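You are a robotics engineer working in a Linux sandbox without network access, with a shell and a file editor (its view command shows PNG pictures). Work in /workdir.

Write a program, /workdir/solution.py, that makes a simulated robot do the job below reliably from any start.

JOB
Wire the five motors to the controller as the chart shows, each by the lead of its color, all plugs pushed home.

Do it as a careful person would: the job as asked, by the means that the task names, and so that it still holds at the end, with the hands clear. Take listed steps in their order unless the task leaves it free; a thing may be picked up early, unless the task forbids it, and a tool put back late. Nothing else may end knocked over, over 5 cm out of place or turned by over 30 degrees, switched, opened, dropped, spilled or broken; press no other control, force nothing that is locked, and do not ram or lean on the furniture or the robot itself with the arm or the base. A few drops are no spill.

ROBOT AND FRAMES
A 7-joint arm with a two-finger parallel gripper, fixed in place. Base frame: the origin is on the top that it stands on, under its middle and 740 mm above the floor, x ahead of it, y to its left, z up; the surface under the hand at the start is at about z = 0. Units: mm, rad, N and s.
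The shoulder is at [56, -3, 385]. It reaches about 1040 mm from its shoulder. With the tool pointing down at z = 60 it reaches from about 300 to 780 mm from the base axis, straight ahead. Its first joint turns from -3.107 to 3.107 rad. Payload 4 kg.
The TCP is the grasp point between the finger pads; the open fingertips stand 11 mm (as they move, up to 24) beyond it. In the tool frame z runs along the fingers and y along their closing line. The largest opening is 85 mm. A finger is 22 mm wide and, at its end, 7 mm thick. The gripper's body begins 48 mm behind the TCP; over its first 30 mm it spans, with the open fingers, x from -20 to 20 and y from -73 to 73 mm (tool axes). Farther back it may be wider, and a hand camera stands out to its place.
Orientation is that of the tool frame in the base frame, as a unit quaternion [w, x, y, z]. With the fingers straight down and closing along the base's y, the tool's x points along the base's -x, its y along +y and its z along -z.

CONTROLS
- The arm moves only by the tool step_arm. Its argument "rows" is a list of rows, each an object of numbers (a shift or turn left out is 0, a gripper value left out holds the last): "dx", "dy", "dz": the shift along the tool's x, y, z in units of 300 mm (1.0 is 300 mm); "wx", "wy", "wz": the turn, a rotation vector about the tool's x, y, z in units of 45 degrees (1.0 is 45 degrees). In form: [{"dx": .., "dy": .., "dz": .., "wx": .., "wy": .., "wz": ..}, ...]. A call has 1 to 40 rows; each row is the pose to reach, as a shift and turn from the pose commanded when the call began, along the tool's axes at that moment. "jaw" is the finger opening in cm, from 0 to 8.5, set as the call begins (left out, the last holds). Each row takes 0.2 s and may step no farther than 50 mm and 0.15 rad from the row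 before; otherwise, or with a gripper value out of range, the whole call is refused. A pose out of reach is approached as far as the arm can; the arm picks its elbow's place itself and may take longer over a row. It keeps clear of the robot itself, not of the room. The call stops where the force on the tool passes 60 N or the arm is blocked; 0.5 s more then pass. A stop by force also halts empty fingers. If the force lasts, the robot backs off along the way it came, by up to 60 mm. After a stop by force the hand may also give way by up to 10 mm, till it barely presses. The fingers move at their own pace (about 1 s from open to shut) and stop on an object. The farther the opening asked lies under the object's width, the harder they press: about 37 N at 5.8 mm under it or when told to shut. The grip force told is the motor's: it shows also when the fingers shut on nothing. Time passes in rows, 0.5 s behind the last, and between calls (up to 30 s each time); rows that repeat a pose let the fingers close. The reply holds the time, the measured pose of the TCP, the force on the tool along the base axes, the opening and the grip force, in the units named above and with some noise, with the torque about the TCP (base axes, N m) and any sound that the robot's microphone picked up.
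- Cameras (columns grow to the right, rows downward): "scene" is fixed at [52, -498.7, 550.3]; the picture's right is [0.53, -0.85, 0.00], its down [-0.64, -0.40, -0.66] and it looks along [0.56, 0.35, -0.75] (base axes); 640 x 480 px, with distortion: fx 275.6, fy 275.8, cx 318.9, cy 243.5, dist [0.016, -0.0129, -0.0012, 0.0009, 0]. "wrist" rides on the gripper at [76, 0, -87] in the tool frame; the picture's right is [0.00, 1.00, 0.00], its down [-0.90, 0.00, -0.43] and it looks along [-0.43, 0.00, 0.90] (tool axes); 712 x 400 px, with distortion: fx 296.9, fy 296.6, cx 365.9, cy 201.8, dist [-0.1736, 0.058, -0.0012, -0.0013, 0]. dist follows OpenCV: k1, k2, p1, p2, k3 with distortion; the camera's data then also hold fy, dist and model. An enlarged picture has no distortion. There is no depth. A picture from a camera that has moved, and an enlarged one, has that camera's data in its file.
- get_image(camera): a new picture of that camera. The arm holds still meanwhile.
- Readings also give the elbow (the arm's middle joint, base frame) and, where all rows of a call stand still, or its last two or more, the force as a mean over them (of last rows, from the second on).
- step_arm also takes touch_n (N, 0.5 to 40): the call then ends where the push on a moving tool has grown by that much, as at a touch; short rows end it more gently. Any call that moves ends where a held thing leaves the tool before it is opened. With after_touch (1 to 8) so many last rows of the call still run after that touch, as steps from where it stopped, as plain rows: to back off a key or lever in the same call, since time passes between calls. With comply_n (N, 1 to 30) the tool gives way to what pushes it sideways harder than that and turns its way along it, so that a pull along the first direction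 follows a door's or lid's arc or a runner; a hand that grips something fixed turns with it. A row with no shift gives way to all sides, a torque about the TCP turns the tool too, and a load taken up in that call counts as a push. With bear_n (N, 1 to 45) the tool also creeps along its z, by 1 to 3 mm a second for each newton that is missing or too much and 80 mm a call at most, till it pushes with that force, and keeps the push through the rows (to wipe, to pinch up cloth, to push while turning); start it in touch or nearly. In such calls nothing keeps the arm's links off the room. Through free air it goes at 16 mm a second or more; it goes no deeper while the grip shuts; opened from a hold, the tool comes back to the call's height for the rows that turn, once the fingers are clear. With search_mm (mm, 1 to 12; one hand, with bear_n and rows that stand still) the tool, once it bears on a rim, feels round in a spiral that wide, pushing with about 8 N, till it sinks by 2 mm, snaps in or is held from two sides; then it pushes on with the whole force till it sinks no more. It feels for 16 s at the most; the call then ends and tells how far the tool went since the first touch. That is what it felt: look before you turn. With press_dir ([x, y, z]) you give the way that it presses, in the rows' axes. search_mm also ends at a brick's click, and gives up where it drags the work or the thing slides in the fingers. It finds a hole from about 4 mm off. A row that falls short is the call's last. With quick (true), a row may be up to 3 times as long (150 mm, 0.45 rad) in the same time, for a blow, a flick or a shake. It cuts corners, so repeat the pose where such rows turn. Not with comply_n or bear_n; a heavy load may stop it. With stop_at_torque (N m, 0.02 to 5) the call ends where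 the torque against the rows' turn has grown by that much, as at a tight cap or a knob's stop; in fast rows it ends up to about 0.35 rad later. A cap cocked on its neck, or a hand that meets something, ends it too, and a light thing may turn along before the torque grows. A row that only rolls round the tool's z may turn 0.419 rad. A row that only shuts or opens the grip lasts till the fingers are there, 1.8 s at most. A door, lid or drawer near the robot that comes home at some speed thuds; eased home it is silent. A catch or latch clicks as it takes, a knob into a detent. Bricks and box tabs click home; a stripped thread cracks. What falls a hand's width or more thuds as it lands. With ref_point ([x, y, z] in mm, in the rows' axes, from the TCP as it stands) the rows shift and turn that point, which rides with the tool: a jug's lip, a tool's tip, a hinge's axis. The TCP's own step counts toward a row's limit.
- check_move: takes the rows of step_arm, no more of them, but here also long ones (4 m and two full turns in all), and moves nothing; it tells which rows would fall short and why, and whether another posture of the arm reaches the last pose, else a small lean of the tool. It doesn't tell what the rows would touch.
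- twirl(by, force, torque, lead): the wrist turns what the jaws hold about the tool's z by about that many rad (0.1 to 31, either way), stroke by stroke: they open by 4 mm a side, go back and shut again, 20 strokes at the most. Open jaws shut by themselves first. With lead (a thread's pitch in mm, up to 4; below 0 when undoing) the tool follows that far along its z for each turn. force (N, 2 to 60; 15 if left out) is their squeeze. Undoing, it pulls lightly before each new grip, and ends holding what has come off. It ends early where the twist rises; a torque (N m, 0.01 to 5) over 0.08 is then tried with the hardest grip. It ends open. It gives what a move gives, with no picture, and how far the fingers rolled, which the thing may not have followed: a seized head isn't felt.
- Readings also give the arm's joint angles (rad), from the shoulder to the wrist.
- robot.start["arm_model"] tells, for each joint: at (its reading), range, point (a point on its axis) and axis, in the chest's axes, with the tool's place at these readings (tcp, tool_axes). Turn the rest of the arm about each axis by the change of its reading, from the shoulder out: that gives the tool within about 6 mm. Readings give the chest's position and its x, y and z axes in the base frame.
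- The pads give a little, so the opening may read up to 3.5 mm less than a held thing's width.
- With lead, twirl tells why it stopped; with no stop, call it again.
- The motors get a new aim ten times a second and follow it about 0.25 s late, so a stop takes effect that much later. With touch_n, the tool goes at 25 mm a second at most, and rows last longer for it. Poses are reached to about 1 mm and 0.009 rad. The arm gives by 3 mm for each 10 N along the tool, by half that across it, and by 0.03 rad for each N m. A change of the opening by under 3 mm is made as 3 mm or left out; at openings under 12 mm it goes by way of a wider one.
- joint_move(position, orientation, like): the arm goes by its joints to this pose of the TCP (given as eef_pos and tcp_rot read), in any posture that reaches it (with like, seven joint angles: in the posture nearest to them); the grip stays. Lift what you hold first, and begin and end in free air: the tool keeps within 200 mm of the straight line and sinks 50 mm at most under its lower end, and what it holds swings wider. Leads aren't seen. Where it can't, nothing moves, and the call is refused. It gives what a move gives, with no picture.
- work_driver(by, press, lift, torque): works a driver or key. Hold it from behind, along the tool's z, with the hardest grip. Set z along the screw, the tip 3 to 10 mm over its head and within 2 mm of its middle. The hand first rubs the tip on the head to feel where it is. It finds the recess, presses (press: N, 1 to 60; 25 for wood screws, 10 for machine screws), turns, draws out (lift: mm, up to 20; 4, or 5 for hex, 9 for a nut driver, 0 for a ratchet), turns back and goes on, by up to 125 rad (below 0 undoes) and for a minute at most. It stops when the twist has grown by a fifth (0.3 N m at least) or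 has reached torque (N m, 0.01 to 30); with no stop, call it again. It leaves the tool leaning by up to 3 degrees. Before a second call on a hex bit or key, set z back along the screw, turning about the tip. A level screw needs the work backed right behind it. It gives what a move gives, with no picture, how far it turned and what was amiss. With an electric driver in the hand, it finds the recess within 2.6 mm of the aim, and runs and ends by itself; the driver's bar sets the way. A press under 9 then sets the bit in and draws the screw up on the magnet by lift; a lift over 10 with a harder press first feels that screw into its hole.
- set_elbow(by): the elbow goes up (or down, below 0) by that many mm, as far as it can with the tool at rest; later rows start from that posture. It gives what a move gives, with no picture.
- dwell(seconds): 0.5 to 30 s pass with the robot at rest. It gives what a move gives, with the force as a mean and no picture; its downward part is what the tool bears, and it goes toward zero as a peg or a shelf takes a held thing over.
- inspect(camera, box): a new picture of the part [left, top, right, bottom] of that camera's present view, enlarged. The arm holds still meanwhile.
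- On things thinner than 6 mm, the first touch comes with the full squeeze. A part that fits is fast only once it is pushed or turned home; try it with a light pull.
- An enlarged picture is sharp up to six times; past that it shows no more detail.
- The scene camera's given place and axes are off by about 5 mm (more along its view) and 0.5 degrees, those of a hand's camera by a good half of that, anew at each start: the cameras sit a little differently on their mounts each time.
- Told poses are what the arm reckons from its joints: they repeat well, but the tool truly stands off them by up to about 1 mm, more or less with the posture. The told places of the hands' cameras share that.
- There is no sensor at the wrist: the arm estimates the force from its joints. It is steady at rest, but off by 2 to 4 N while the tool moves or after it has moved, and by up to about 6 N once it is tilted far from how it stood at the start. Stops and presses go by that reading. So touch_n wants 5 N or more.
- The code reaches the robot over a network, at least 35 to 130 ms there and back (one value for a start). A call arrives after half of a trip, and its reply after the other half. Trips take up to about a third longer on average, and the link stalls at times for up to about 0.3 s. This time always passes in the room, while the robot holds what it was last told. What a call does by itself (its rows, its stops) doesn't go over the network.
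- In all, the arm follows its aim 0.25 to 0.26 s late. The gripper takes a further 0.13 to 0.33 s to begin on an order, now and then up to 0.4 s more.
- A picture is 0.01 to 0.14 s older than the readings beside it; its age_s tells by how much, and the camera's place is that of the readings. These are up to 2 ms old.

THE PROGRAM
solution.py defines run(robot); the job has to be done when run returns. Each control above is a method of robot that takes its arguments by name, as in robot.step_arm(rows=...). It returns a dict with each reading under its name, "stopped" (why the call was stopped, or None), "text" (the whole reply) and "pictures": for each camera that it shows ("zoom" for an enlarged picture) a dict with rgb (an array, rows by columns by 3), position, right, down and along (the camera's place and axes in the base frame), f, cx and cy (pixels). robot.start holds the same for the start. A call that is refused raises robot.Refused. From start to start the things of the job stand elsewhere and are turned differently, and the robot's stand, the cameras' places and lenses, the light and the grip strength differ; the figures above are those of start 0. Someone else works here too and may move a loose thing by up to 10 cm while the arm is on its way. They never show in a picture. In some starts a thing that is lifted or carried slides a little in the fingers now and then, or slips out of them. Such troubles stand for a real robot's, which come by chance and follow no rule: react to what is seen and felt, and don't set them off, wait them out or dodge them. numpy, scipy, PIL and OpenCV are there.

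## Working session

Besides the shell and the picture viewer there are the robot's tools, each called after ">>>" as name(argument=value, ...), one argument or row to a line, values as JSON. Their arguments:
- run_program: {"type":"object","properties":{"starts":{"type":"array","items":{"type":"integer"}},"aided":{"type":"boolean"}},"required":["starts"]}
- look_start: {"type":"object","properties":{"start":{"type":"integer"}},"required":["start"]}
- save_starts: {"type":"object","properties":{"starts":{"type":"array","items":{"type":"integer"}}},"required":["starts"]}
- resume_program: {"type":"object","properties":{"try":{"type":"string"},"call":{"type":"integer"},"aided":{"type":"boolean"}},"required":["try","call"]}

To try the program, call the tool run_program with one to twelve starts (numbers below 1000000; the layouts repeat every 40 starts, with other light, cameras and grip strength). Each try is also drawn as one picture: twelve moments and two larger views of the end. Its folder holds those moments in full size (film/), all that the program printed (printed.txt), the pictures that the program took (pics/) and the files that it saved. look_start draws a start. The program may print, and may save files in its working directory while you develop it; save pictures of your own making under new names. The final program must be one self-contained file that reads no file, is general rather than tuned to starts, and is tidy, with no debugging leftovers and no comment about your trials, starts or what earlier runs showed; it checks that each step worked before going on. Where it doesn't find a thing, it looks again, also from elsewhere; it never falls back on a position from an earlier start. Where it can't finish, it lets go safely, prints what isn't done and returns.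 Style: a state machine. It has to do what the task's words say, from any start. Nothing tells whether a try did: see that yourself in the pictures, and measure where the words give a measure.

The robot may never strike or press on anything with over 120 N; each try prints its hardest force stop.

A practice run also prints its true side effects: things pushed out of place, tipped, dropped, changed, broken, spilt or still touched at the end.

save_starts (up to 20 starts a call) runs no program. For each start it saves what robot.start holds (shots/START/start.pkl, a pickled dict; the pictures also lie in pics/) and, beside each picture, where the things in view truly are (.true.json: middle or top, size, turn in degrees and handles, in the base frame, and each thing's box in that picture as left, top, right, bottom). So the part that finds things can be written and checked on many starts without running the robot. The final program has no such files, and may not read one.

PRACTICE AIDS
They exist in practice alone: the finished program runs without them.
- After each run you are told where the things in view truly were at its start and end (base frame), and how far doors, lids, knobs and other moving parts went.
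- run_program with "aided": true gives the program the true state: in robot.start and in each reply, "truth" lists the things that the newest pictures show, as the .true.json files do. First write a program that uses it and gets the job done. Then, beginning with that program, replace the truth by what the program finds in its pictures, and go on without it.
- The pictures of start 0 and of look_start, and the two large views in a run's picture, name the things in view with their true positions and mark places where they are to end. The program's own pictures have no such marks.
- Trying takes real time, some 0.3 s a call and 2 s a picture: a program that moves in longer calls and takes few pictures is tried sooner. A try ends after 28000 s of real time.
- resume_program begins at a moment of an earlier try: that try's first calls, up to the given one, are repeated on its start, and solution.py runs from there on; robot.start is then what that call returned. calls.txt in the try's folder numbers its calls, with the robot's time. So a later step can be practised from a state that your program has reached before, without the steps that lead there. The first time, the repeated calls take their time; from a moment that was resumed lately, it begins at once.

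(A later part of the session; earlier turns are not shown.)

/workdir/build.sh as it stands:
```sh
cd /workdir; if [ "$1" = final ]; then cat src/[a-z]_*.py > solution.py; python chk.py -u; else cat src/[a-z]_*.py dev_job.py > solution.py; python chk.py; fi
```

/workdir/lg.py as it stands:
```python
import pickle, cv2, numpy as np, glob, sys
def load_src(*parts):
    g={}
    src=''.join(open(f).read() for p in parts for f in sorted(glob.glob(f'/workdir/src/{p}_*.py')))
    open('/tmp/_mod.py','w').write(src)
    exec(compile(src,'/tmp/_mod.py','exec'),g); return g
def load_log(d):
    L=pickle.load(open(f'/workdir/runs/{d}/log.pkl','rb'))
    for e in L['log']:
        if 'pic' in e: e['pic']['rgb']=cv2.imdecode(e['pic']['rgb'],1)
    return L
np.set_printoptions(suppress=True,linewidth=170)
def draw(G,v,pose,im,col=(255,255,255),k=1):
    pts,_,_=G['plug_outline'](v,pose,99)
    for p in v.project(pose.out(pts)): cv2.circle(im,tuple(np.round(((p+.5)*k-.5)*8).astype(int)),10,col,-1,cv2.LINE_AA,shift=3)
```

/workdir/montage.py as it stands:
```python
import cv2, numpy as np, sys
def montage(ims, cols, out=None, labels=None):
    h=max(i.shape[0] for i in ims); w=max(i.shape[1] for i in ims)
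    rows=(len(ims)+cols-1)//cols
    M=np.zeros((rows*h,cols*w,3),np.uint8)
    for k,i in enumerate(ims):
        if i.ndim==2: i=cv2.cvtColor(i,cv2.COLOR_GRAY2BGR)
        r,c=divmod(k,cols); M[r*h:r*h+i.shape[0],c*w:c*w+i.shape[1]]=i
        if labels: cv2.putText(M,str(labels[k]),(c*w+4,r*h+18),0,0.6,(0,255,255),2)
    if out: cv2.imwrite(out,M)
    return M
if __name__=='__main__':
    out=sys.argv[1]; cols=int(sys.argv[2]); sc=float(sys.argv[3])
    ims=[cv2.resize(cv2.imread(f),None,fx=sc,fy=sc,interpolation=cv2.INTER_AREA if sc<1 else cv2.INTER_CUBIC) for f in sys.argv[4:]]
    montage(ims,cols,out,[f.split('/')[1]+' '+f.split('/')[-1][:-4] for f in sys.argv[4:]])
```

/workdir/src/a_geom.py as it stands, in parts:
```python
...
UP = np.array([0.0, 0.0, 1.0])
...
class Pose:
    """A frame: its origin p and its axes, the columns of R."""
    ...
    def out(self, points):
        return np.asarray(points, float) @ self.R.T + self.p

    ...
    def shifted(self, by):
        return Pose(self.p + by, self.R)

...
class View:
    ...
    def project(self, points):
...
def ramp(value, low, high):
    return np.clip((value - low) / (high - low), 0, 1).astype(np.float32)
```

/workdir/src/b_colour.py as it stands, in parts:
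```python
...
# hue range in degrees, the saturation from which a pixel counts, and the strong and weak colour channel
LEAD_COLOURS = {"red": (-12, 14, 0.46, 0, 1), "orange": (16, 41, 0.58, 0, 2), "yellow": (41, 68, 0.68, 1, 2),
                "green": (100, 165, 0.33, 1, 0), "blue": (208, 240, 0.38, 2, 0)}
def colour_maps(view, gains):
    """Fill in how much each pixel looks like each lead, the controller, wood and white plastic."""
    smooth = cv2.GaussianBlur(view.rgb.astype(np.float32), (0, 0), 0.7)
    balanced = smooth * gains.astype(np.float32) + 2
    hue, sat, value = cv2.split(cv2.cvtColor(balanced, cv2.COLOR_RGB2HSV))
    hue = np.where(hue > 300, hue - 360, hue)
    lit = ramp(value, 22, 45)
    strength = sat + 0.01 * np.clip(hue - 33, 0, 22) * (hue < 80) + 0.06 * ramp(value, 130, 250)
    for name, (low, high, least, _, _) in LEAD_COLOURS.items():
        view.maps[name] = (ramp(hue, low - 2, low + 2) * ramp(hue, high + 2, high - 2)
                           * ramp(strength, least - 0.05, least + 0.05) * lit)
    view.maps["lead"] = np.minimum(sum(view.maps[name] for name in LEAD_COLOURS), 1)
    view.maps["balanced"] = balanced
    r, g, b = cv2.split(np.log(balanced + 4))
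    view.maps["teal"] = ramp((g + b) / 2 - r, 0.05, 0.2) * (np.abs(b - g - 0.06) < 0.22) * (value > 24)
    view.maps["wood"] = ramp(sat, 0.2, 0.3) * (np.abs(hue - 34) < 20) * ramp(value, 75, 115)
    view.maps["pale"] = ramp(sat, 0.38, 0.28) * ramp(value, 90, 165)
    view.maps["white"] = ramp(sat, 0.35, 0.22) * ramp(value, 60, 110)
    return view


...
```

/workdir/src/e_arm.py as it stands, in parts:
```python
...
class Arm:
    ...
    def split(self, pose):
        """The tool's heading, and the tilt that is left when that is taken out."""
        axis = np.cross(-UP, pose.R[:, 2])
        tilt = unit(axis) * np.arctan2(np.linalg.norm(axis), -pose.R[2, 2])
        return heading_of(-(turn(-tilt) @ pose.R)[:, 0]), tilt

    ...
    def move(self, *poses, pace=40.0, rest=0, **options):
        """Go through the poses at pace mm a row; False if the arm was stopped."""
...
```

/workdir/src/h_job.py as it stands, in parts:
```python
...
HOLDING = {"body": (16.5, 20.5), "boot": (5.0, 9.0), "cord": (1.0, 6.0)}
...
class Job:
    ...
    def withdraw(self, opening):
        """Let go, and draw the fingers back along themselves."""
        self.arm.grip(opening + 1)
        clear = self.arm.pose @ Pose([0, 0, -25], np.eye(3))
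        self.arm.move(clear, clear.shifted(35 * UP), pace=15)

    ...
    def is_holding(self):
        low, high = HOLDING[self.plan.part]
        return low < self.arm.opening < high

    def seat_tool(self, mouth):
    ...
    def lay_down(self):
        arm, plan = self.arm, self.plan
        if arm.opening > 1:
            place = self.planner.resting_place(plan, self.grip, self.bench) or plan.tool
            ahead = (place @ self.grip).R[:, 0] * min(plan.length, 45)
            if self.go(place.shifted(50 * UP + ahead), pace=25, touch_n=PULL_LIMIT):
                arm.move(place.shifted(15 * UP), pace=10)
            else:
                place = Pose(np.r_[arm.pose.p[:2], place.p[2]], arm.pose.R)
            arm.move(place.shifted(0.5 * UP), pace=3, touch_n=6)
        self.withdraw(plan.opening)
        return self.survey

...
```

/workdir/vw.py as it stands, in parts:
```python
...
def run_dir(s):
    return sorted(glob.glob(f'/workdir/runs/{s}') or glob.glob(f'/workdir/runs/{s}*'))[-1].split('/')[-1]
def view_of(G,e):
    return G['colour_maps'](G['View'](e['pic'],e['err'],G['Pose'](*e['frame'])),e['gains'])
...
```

```bash
cd /workdir && cat vw.py && grep -n "" runs/017_start24/trace.txt | sed -n 75,175p | cut -c1-220
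```

```text
# usage: vw.py run cols scale idx... -> v/w.png
import sys,glob
from lg import *
from montage import montage
def run_dir(s):
    return sorted(glob.glob(f'/workdir/runs/{s}') or glob.glob(f'/workdir/runs/{s}*'))[-1].split('/')[-1]
def view_of(G,e):
    return G['colour_maps'](G['View'](e['pic'],e['err'],G['Pose'](*e['frame'])),e['gains'])
if __name__=='__main__':
    d=run_dir(sys.argv[1]); L=load_log(d)['log']; cols=int(sys.argv[2]); sc=float(sys.argv[3])
    idx=[]
    for a in sys.argv[4:]:
        if a.isdigit(): idx.append(int(a))
        elif '-' in a and a[0].isdigit(): lo,hi=a.split('-'); idx+=range(int(lo),int(hi)+1)
        else: idx+=[i for i,e in enumerate(L) if e['tag']==a]
    ims=[cv2.resize(L[i]['pic']['rgb'][...,::-1],(int(712*sc),int(400*sc)),interpolation=cv2.INTER_AREA) for i in idx]
    montage(ims,cols,'v/w.png',['%d %s'%(i,L[i]['tag']) for i in idx]); print(idx, L[idx[0]]['pic']['rgb'].shape)
75:    held [-5.9 1.0 21.1][4.1 7.9 -0.8] 0.94 18.2 prior [-4.7 0.0 20.0][3.6 10.7 -0.7]
76:    socket [-0.1 -0.0 -0.1]
77:push #124 t=210
78:    press 17N/-6.2 17N/-2.6 27N/-0.2 snap 2N/0.0 jaw 18.2
79:survey #131 t=220 p38 p39 p40
80:    b[337 -39]105 b[394 -22]104 y[-323 -98]113 y[-268 -75]113 o[44 -123]56 o[-17 -68]64
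81:choose #137 t=227
82:    plan o[44 -123]56 z6 p1 r-3 cov0 sock 9 body 0 cost 13.5 lean/roll [-0 0] tip 0 snag 0.0 reach 481 lay [75 -149] 20
83:look_closely #137 t=227 p41 p42 p43
84:    close 0.98 [43.3 -122.4 5.7]
85:choose #143 t=237
86:    plan o[43 -122]56 z6 p0 r0 cov0 sock 9 body 0 cost 13.2 lean/roll [-0 0] tip 0 snag 0.0 reach 481 lay [75 -149] 20
87:grasp #143 t=237
88:    #147 [41.6 -125.3 24.3] F [-0 -1 0] 21.1 r13: T
89:    jaw 17.9
90:lift #148 t=249 p44
91:    held [-4.6 0.5 18.6][0.3 0.5 -0.2] 0.79 17.9 prior [-3.4 0.0 18.3][0.0 -0.1 -0.0]
92:carry #150 t=252
93:line_up #153 t=273 p45
94:    held [-4.7 0.6 18.9][0.3 -0.9 -0.2] 0.93 17.9 prior [-4.6 0.5 18.6][0.3 0.5 -0.2]
95:    socket [0.3 0.6 0.8]
96:push #155 t=274
97:    press 10N/-5.7 20N/-5.2 25N/0.6 snap 1N/0.7 jaw 17.9
98:survey #162 t=286 p46 p47 p48
99:    b[337 -39]106 b[395 -22]104 y[-323 -98]113 y[-268 -75]113 o[84 -148]170
100:choose #168 t=293
101:    plan o[84 -148]170 z6 p0 r3 cov0 sock 4 body 0 cost 0.4 lean/roll [9 0] tip -0 snag 0.0 reach 581
102:look_closely #168 t=293 p49 p50 p51
103:    close 0.97 [83.7 -147.2 6.0]
104:choose #174 t=302
105:    plan o[84 -147]171 z6 p0 r0 cov0 sock 4 body 0 cost 0.2 lean/roll [9 0] tip 0 snag 0.0 reach 580
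106:grasp #174 t=302
107:    #178 [90.2 -148.7 25.6] F [-1 -0 1] 26.9 r13: T
108:    jaw 17.9
109:lift #179 t=314 p52
110:    held [-3.9 0.7 20.8][0.1 8.5 -0.0] 0.82 17.9 prior [-3.9 0.0 20.6][0.0 8.5 0.0]
111:carry #181 t=317
112:line_up #182 t=321 p53
113:    held [-3.6 1.0 21.2][-0.1 8.3 -0.3] 0.94 17.9 prior [-3.9 0.7 20.8][0.1 8.5 -0.0]
114:    socket [-0.2 0.1 0.2]
115:push #184 t=323
116:    press 11N/-5.5 17N/0.2 snap 3N/0.3 jaw 17.9
117:survey #190 t=332 p54 p55 p56
118:    b[337 -39]106 b[395 -22]105 y[-323 -98]113 y[-268 -75]112
119:choose #196 t=340
120:    plan y[-323 -98]113 z6 p1 r3 cov3 sock 3 body 0 cost 15.5 lean/roll [17 -0] tip 0 snag 1.8 reach 265 lay [168 -120] -139
121:look_closely #196 t=340 p57 p58 p59
122:    close 0.97 [-323.6 -98.8 6.7]
123:choose #202 t=349
124:    plan y[-324 -99]113 z6 p0 r0 cov0 sock 3 body 0 cost 13.5 lean/roll [17 0] tip 0 snag 0.0 reach 265 lay [168 -120] -139
125:grasp #202 t=349
126:    #206 [-320.3 -107.4 26.1] F [-0 -1 1] 26.9 r12: T
127:    jaw 17.9
128:lift #207 t=360 p60
129:    held [-4.4 1.1 23.3][0.0 17.0 0.0] 0.96 17.9 prior [-3.7 0.0 22.9][0.0 17.2 0.0]
130:    crossed 0.59
131:lay_down #209 t=364
132:    rest [-40 -70 6] hd 89
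133:survey #214 t=383 p61 p62 p63
134:    b[337 -39]107 b[395 -22]105 y[-241 -66]128 y[-37 -70]53
135:choose #220 t=390
136:    plan y[-37 -70]53 z6 p-1 r1 cov0 sock 8 body 0 cost 14.2 lean/roll [-0 0] tip 5 snag 0.0 reach 388 lay [10 -149] 20
137:look_closely #220 t=390 p64 p65 p66
138:    close 0.84 [-38.1 -68.6 6.0]
139:choose #226 t=399
140:    plan y[-38 -69]53 z6 p0 r0 cov25 sock 8 body 0 cost 16.4 lean/roll [17 -0] tip -0 snag 0.8 reach 346 lay [10 -149] 20
141:grasp #226 t=399
142:    #230 [-46.9 -77.7 26.3] F [-2 0 1] 26.9 r13: T
143:    jaw 17.9
144:lift #231 t=412 p67
145:    held [-8.4 0.7 24.2][0.2 15.1 -0.5] 1.00 17.9 prior [-5.9 -0.0 23.6][0.0 17.3 0.0]
146:    crossed 0.10
147:lay_down #233 t=416
148:    rest [20 -70 6] hd 89
149:survey #238 t=427 p68 p69 p70
150:    b[337 -39]106 b[395 -22]104 y[-218 -121]160 y[20 -67]61
151:choose #244 t=435
152:    plan y[20 -67]61 z6 p0 r2 cov3 sock 8 body 0 cost 13.7 lean/roll [-0 0] tip 0 snag 0.0 reach 442 lay [80 -110] 20
153:look_closely #244 t=435 p71 p72 p73
154:    close 0.97 [19.4 -67.0 5.8]
155:choose #250 t=444
156:    plan y[19 -67]61 z6 p0 r0 cov0 sock 8 body 0 cost 13.2 lean/roll [-0 0] tip 0 snag 0.0 reach 443 lay [80 -110] 20
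157:grasp #250 t=444
158:    #254 [17.6 -70.9 24.0] F [-0 1 1] 26.9 r13: T
159:    jaw 17.9
160:lift #255 t=456 p74
161:    held [-5.2 0.6 18.9][0.0 -0.7 0.1] 0.95 17.9 prior [-4.2 0.0 18.4][-0.0 -0.1 0.0]
162:    crossed 0.62
163:lay_down #257 t=459
164:    rest [50 -100 6] hd 89
165:survey #262 t=468 p75 p76 p77
166:    #263 [260.4 -133.5 242.4] F [-1 0 0] 26.9  heard: thud
167:    b[337 -39]106 b[395 -22]103 y[-56 -160]139 y[132 -92]73
168:choose #268 t=476
169:    plan y[-56 -160]139 z6 p0 r-1 cov0 sock 3 body 0 cost 13.3 lean/roll [9 0] tip 0 snag 0.0 reach 458 lay [168 -120] -139
170:look_closely #268 t=476 p78 p79 p80
171:    close 0.99 [-56.8 -158.9 6.6]
172:choose #274 t=484
173:    plan y[132 -92]73 z6 p2 r-1 cov0 sock 8 body 0 cost 13.4 lean/roll [-0 0] tip 0 snag 0.0 reach 559 lay [10 -149] 20
174:look_closely #274 t=484 p81 p82 p83
175:    close 0.99 [131.7 -91.2 5.9]
```

```bash
cd /workdir && python vw.py 017_start24 3 0.7 57 58 60 64 67 71 74 75 76 && grep -c crossed runs/017_start24/trace.txt && grep crossed runs/017_*/trace.txt | tr '\n' ' '
```

```text
[57, 58, 60, 64, 67, 71, 74, 75, 76] (398, 712, 3)
25
runs/017_start24/trace.txt:    crossed 0.59 runs/017_start24/trace.txt:    crossed 0.10 runs/017_start24/trace.txt:    crossed 0.62 runs/017_start24/trace.txt:    crossed 0.52 runs/017_start24/trace.txt:    crossed 0.20 runs/017_start24/trace.txt:    crossed 0.68 runs/017_start24/trace.txt:    crossed 0.46 runs/017_start24/trace.txt:    crossed 0.45 runs/017_start24/trace.txt:    crossed 0.07 runs/017_start24/trace.txt:    crossed 0.19 runs/017_start24/trace.txt:    crossed 0.42 runs/017_start24/trace.txt:    crossed 0.58 runs/017_start24/trace.txt:    crossed 0.51 runs/017_start24/trace.txt:    crossed 0.68 runs/017_start24/trace.txt:    crossed 0.50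 runs/017_start24/trace.txt:    crossed 0.52 runs/017_start24/trace.txt:    crossed 0.55 runs/017_start24/trace.txt:    crossed 0.26 runs/017_start24/trace.txt:    crossed 0.44 runs/017_start24/trace.txt:    crossed 0.77 runs/017_start24/trace.txt:    crossed 0.83 runs/017_start24/trace.txt:    crossed 0.62 runs/017_start24/trace.txt:    crossed 0.45 runs/017_start24/trace.txt:    crossed 0.20 runs/017_start24/trace.txt:    crossed 0.36 runs/017_start6/trace.txt:    crossed 0.05 
```

View /workdir/v/w.png

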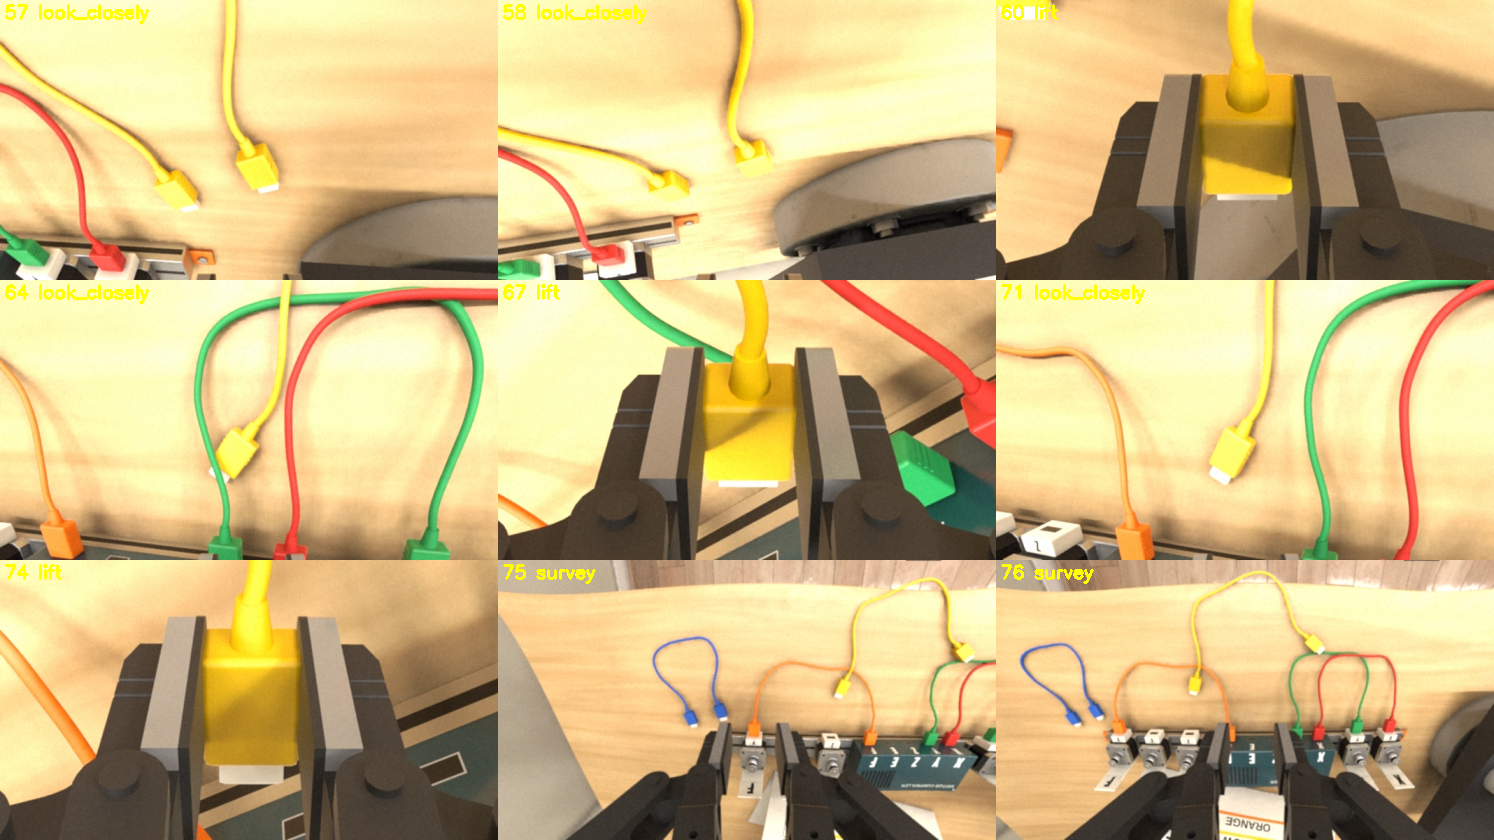

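```bash
cd /workdir && cat lg.py && cat > t_x.py <<'E'
import sys,glob
from vw import *
G=load_solution() if 'load_solution' in globals() else None
E
grep -n "G *=" t_3d.py t_cl.py t_seat.py | head; sed -n 1,30p t_cl.py
```

```text
import pickle, cv2, numpy as np, glob, sys
def load_src(*parts):
    g={}
    src=''.join(open(f).read() for p in parts for f in sorted(glob.glob(f'/workdir/src/{p}_*.py')))
    open('/tmp/_mod.py','w').write(src)
    exec(compile(src,'/tmp/_mod.py','exec'),g); return g
def load_log(d):
    L=pickle.load(open(f'/workdir/runs/{d}/log.pkl','rb'))
    for e in L['log']:
        if 'pic' in e: e['pic']['rgb']=cv2.imdecode(e['pic']['rgb'],1)
    return L
np.set_printoptions(suppress=True,linewidth=170)
def draw(G,v,pose,im,col=(255,255,255),k=1):
    pts,_,_=G['plug_outline'](v,pose,99)
    for p in v.project(pose.out(pts)): cv2.circle(im,tuple(np.round(((p+.5)*k-.5)*8).astype(int)),10,col,-1,cv2.LINE_AA,shift=3)
t_3d.py:3:G=load_src('a','b','c','d'); Pose=G['Pose']
from t_3d import *
COL=dict(red=(0,0,255),green=(0,200,0),blue=(255,80,0),yellow=(0,220,220),orange=(0,140,255))
ims=[];lab=[]
for a in sys.argv[1:]:
    r,idx=a.split(':'); L=load_log(run_dir(r))['log']
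    for i in map(int,idx.split(',')):
        vs=[view_of(G,L[k]) for k in (i,i+1,i+2)]; c=L[i]['colour']; spot=vs[0].at_height([[356,200]],6)[0]
        f,pose=G['resting_plug'](vs,c,spot); t0=time.time(); pts=G['cord_points'](vs,pose.p); dt=time.time()-t0
        im=vs[1].rgb[...,::-1].copy(); draw(G,vs[1],pose,im,(255,0,255)); ims.append(cv2.resize(im,(534,300)))
        top=np.full((300,300,3),255,np.uint8); hgt=top.copy()
        for k,P in pts.items():
            for p in P[np.argsort(P[:,2])]:
                q=(int(150+(p[0]-pose.p[0])*1.95),int(150-(p[1]-pose.p[1])*1.95))
                cv2.circle(top,q,2,COL[k],-1); cv2.circle(hgt,q,2,[(0,0,0),(255,0,0),(0,180,0),(0,200,200),(0,0,255)][np.searchsorted([4,8,14,24],p[2])],-1)
        ims[-1]=np.hstack([ims[-1][:,117:417],top,hgt]); lab.append('%s %d %.2f %.1fs'%(r[4:],i,f,dt))
montage(ims,2,'v/w.png',lab)
```

```bash
cd /workdir && cat > t_x.py <<'E'
import sys,glob
from vw import *
G=load_src('a','b','c','d'); Pose=G['Pose']
np.set_printoptions(precision=2)
for d in sys.argv[1:]:
    L=load_log(run_dir(d))['log']
    for i,e in enumerate(L):
        if e['tag'] in('lift','line_up') and e['jaw']>15 and e['colour'] in('yellow','orange','red'):
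            v=view_of(G,e); pose=Pose(*e['tool'])@Pose(*e['grip'])
            pose,f=G['held_plug'](v,e['colour'],pose,G['HELD'])
            px=v.project(pose.out(G['grid'](range(-10,11),range(-6,7),[6])))
            c=G['sample'](v.maps['balanced'],px); raw=G['sample'](v.rgb,px)
            h=cv2.cvtColor(c[None],cv2.COLOR_RGB2HSV)[0]; hue=np.where(h[:,0]>300,h[:,0]-360,h[:,0])
            print(d,i,e['colour'],'hue',np.percentile(hue,[2,25,50,75,98]).round(0),'sat',np.percentile(h[:,1],[2,50,98]),'val',np.percentile(h[:,2],[2,50,98]).round(0),'gains',e['gains'],np.median(raw,0))
E
python t_x.py 017_start24 | awk 'NR<12' ; python t_x.py 017_start0 017_start1 017_start6 | awk 'NR%2'
```

```text
017_start24 28 red hue [3. 4. 5. 7. 8.] sat [0.42 0.64 0.68] val [130. 199. 253.] gains [1.05 1.   1.03] [188.  77.  66.]
017_start24 29 red hue [3. 4. 6. 7. 8.] sat [0.33 0.6  0.72] val [108. 123. 255.] gains [1.05 1.   1.03] [116.  57.  48.]
017_start24 36 red hue [3. 3. 4. 4. 5.] sat [0.61 0.65 0.73] val [145. 268. 269.] gains [1.05 1.   1.03] [254. 102.  89.]
017_start24 37 red hue [3. 4. 4. 5. 5.] sat [0.69 0.72 0.76] val [132. 160. 195.] gains [1.05 1.   1.03] [151.  52.  42.]
017_start24 44 orange hue [20. 20. 21. 22. 26.] sat [0.82 0.84 0.88] val [199. 225. 269.] gains [1.05 1.   1.03] [213. 100.  32.]
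017_start24 45 orange hue [19. 20. 21. 22. 24.] sat [0.82 0.85 0.9 ] val [172. 191. 267.] gains [1.05 1.   1.03] [180.  83.  26.]
017_start24 52 orange hue [16. 18. 22. 26. 30.] sat [0.49 0.64 0.81] val [130. 267. 269.] gains [1.05 1.   1.03] [253. 155.  89.]
017_start24 53 orange hue [18. 19. 19. 20. 21.] sat [0.77 0.8  0.85] val [166. 193. 237.] gains [1.05 1.   1.03] [183.  86.  35.]
017_start24 60 yellow hue [37. 38. 39. 43. 46.] sat [0.74 0.78 0.85] val [138. 175. 269.] gains [1.05 1.   1.03] [165. 126.  38.]
017_start24 67 yellow hue [39. 42. 49. 53. 56.] sat [0.73 0.81 0.84] val [190. 268. 269.] gains [1.05 1.   1.03] [254. 226.  45.]
017_start24 74 yellow hue [39. 39. 40. 41. 43.] sat [0.8  0.82 0.88] val [182. 198. 268.] gains [1.05 1.   1.03] [188. 142.  32.]
017_start0 12 orange hue [21. 22. 22. 23. 25.] sat [0.81 0.85 0.91] val [134. 147. 186.] gains [1.   1.   1.02] [146.  68.  21.]
017_start0 20 orange hue [19. 22. 24. 25. 25.] sat [0.72 0.79 0.83] val [ 74. 196. 218.] gains [1.   1.   1.02] [195.  97.  35.]
017_start0 50 red hue [4. 4. 5. 5. 6.] sat [0.72 0.74 0.78] val [106. 116. 136.] gains [1.   1.   1.02] [115.  35.  28.]
017_start0 89 yellow hue [41. 42. 43. 43. 44.] sat [0.76 0.8  0.86] val [101. 122. 138.] gains [1.   1.   1.02] [120.  92.  22.]
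017_start0 108 red hue [3. 4. 4. 4. 5.] sat [0.76 0.78 0.8 ] val [ 96. 111. 132.] gains [1.   1.   1.02] [109.  29.  22.]
017_start0 116 red hue [4. 4. 5. 5. 7.] sat [0.66 0.7  0.74] val [ 87. 106. 136.] gains [1.   1.   1.02] [104.  36.  29.]
017_start1 13 orange hue [22. 22. 23. 24. 25.] sat [0.83 0.86 0.9 ] val [148. 172. 223.] gains [1.06 1.   0.96] [160.  79.  23.]
017_start1 21 orange hue [20. 21. 22. 22. 23.] sat [0.8  0.83 0.86] val [119. 142. 177.] gains [1.06 1.   0.96] [132.  65.  23.]
017_start1 45 yellow hue [43. 44. 45. 45. 46.] sat [0.84 0.86 0.9 ] val [141. 164. 222.] gains [1.06 1.   0.96] [153. 126.  21.]
017_start1 53 yellow hue [42. 43. 43. 44. 45.] sat [0.8  0.84 0.86] val [110. 132. 165.] gains [1.06 1.   0.96] [123.  99.  21.]
017_start1 61 red hue [4. 4. 5. 5. 6.] sat [0.72 0.74 0.79] val [111. 126. 153.] gains [1.06 1.   0.96] [117.  38.  32.]
017_start6 13 orange hue [20. 21. 21. 21. 22.] sat [0.79 0.81 0.84] val [127. 143. 184.] gains [0.99 1.   0.98] [142.  65.  26.]
017_start6 45 red hue [3. 4. 5. 5. 6.] sat [0.68 0.72 0.75] val [101. 118. 146.] gains [0.99 1.   0.98] [116.  38.  32.]
017_start6 53 red hue [3. 4. 4. 5. 6.] sat [0.72 0.75 0.79] val [102. 120. 165.] gains [0.99 1.   0.98] [119.  36.  30.]
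017_start6 61 yellow hue [41. 42. 43. 44. 45.] sat [0.75 0.79 0.82] val [135. 160. 202.] gains [0.99 1.   0.98] [159. 122.  35.]
017_start6 69 yellow hue [41. 42. 42. 43. 45.] sat [0.78 0.81 0.84] val [129. 146. 189.] gains [0.99 1.   0.98] [146. 109.  27.]
```

```bash
cd /workdir && python - <<'E'
s=open('src/b_colour.py').read()
s=s.replace('''"orange": (16, 41, 0.58, 0, 2), "yellow": (41, 68, 0.68, 1, 2),''','''"orange": (16, 32, 0.58, 0, 2), "yellow": (32, 68, 0.68, 1, 2),''')
s=s.replace('''    for name, (low, high, least, _, _) in LEAD_COLOURS.items():
        view.maps[name] = (ramp(hue, low - 2, low + 2) * ramp(hue, high + 2, high - 2)''','''    # where the red channel is overexposed, orange looks yellowish
    tint = hue - ramp(smooth[..., 0], 243, 253) * np.clip((hue - 22) / 2, 0, 9) * (hue < 80)
    for name, (low, high, least, _, _) in LEAD_COLOURS.items():
        view.maps[name] = (ramp(tint, low - 2, low + 2) * ramp(tint, high + 2, high - 2)''')
open('src/b_colour.py','w').write(s)
E
cat > tr.py <<'E'
# usage: tr.py RUN pattern before after   -> trace lines around matches
import sys,re
from vw import run_dir
L=open('runs/%s/trace.txt'%run_dir(sys.argv[1])).read().split('\n')
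b,a=int(sys.argv[3]),int(sys.argv[4]); last=-1
for i,l in enumerate(L):
    if re.search(sys.argv[2],l):
        if max(last+1,i-b)>last+1: print('--')
        for k in range(max(last+1,i-b),min(len(L),i+a+1)): print(L[k][:200]); last=k
E
python tr.py 017_start0 '^lay_down' 12 3; echo; python tr.py 017_start1 'sock None' 1 7; echo;  python tr.py 017_start6 'sock None' 1 7
```

```text
--
    plan r[112 -71]63 z6 p-6 r1 cov0 sock 5 body 0 cost 15.4 lean/roll [11 -0] tip 0 snag 0.0 reach 537 lay [-40 -120] -170
look_closely #147 t=255 p47 p48 p49
    close 0.97 [111.5 -70.4 6.6]
choose #153 t=265
    plan r[165 -97]63 z6 p0 r0 cov18 sock 0 body 0 cost 15.5 lean/roll [9 -0] tip 0 snag 0.0 reach 597 lay [-276 -149] 20
grasp #153 t=265
    #157 [162.0 -102.9 24.9] F [-1 -1 1] 26.9 r13: T
    jaw 18.0
lift #158 t=278 p50
    held [-4.7 0.7 21.1][-0.1 7.8 -0.2] 0.90 18.0 prior [-3.9 0.0 20.7][0.0 8.7 0.0]
carry #160 t=282
    #161 [148.3 -120.2 129.2] F [1 2 -3] 18.0 r3: T
lay_down #161 t=285
    rest [35 -70 6] hd 89
survey #166 t=301 p51 p52 p53
    r[100 -82]34 r[47 -71]108 b[288 -113]57 b[339 -145]57 y[-231 -66]84 y[-291 -60]85
--
    close 0.99 [-230.9 -66.1 6.4]
choose #242 t=448
    plan r[46 -70]107 z6 p0 r-3 cov0 sock 5 body 0 cost 17.3 lean/roll [17 -0] tip 5 snag 0.0 reach 544 lay [-10 -149] 159
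look_closely #242 t=448 p76 p77 p78
    close 0.95 [45.5 -71.2 9.5]
choose #248 t=459
    plan y[-231 -66]84 z6 p0 r0 cov4 sock 8 body 0 cost 18.0 lean/roll [17 0] tip 0 snag 1.5 reach 276 lay [50 -105] 42
grasp #248 t=459
    #252 [-231.2 -76.6 25.8] F [-1 -2 2] 26.9 r13: T
    jaw 18.0
lift #253 t=472
    #254 [-234.8 -111.5 85.4] F [-0 -1 -0] 0.0 r16: the held thing left the tool; the commanded pose is now
lay_down #254 t=476
survey #256 t=479 p79 p80 p81
    r[99 -81]34 r[46 -70]107 y[-218 -82]77 y[-290 -60]86
choose #262 t=486

--
choose #227 t=417
    plan r[-191 -77]121 z6 p-2 r0 cov0 sock None body 0 cost 6.0
look_closely #227 t=417 p65 p66 p67
    close 0.98 [-190.8 -77.1 5.9]
choose #233 t=427
    plan r[-191 -77]122 z6 p0 r0 cov0 sock None body 0 cost 5.2 lean/roll [14 -0] tip -0 snag 0.0 reach 718
grasp #233 t=427
    #237 [-187.0 -84.0 25.7] F [1 1 1] 26.8 r13: T
    jaw 18.1
lift #238 t=438
lay_down #239 t=442
    rest [-70 -70 6] hd 89
survey #244 t=460 p68 p69 p70
--
choose #322 t=594
    plan b[-87 -109]166 z10 p-5 r-87 cov1 sock None boot 0 cost 6.3 lean/roll [-37 29] tip 3 snag 0.1 reach 496
grasp #322 t=594
    jaw 2.9
survey #329 t=610 p93 p94 p95
    b[-86 -106]168
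choose #335 t=619
    plan b[-86 -106]168 z6 p-3 r0 cov0 sock 2 body 0 cost 1.6 lean/roll [-0 0] tip 5 snag 0.0 reach 654
look_closely #335 t=619 p96 p97 p98

--
choose #253 t=457
    plan b[364 -29]100 z6 p-2 r0 cov0 sock None body 0 cost 21.0
look_closely #253 t=457 p73 p74 p75
    close 0.98 [364.5 -29.0 6.5]
choose #259 t=465
    plan b[306 -43]103 z6 p0 r0 cov0 sock None body 0 cost 21.0
look_closely #259 t=465 p76 p77 p78
    close 0.92 [306.3 -42.7 6.2]
choose #265 t=475
    plan b[306 -43]103 z6 p0 r0 cov0 sock None boot 0 cost 22.8 lean/roll [13 -29] tip 0 snag 0.0 reach 699
grasp #265 t=475
    jaw 2.8
survey #272 t=490 p79 p80 p81
    b[308 -42]101 b[364 -29]100
choose #278 t=498
    plan b[364 -29]100 z6 p-3 r0 cov0 sock None body 0 cost 21.0
look_closely #278 t=498 p82 p83 p84
    close 0.96 [364.5 -29.0 6.6]
choose #284 t=507
    plan b[308 -42]101 z6 p0 r0 cov0 sock None body 0 cost 21.0
look_closely #284 t=507 p85 p86 p87
    close 0.91 [308.2 -41.9 6.6]
choose #290 t=516
    plan b[308 -42]101 z6 p0 r0 cov1 sock None cord 40 cost 23.3 lean/roll [-0 -14] tip 0 snag 0.0 reach 720
grasp #290 t=516
    #294 [312.5 -82.6 26.4] F [-4 1 -0] 12.0 r13: T
    jaw 3.1
lift #295 t=528
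lay_down #296 t=532
    rest [155 -110 5] hd 89
survey #301 t=546 p88 p89 p90
```

```bash
cd /workdir && python - <<'E'
s=open('src/h_job.py').read()
s=s.replace('''        low, high = HOLDING[self.plan.part]
        return low < self.arm.opening < high
''','''        """Whether the opening fits the part; to move a lead, the cord next to it will do as well."""
        low, high = HOLDING[self.plan.part]
        return (HOLDING["cord"][0] if self.socket is None else low) < self.arm.opening < high
''')
s=s.replace('''            arm.move(place.shifted(0.5 * UP), pace=3, touch_n=6)
        self.withdraw(plan.opening)
''','''            arm.move(place.shifted(0.5 * UP), pace=3, touch_n=6)
        self.withdraw(plan.opening + 9)
''')
open('src/h_job.py','w').write(s)
E
sh build.sh
```

```text
ok 1577 lines
```

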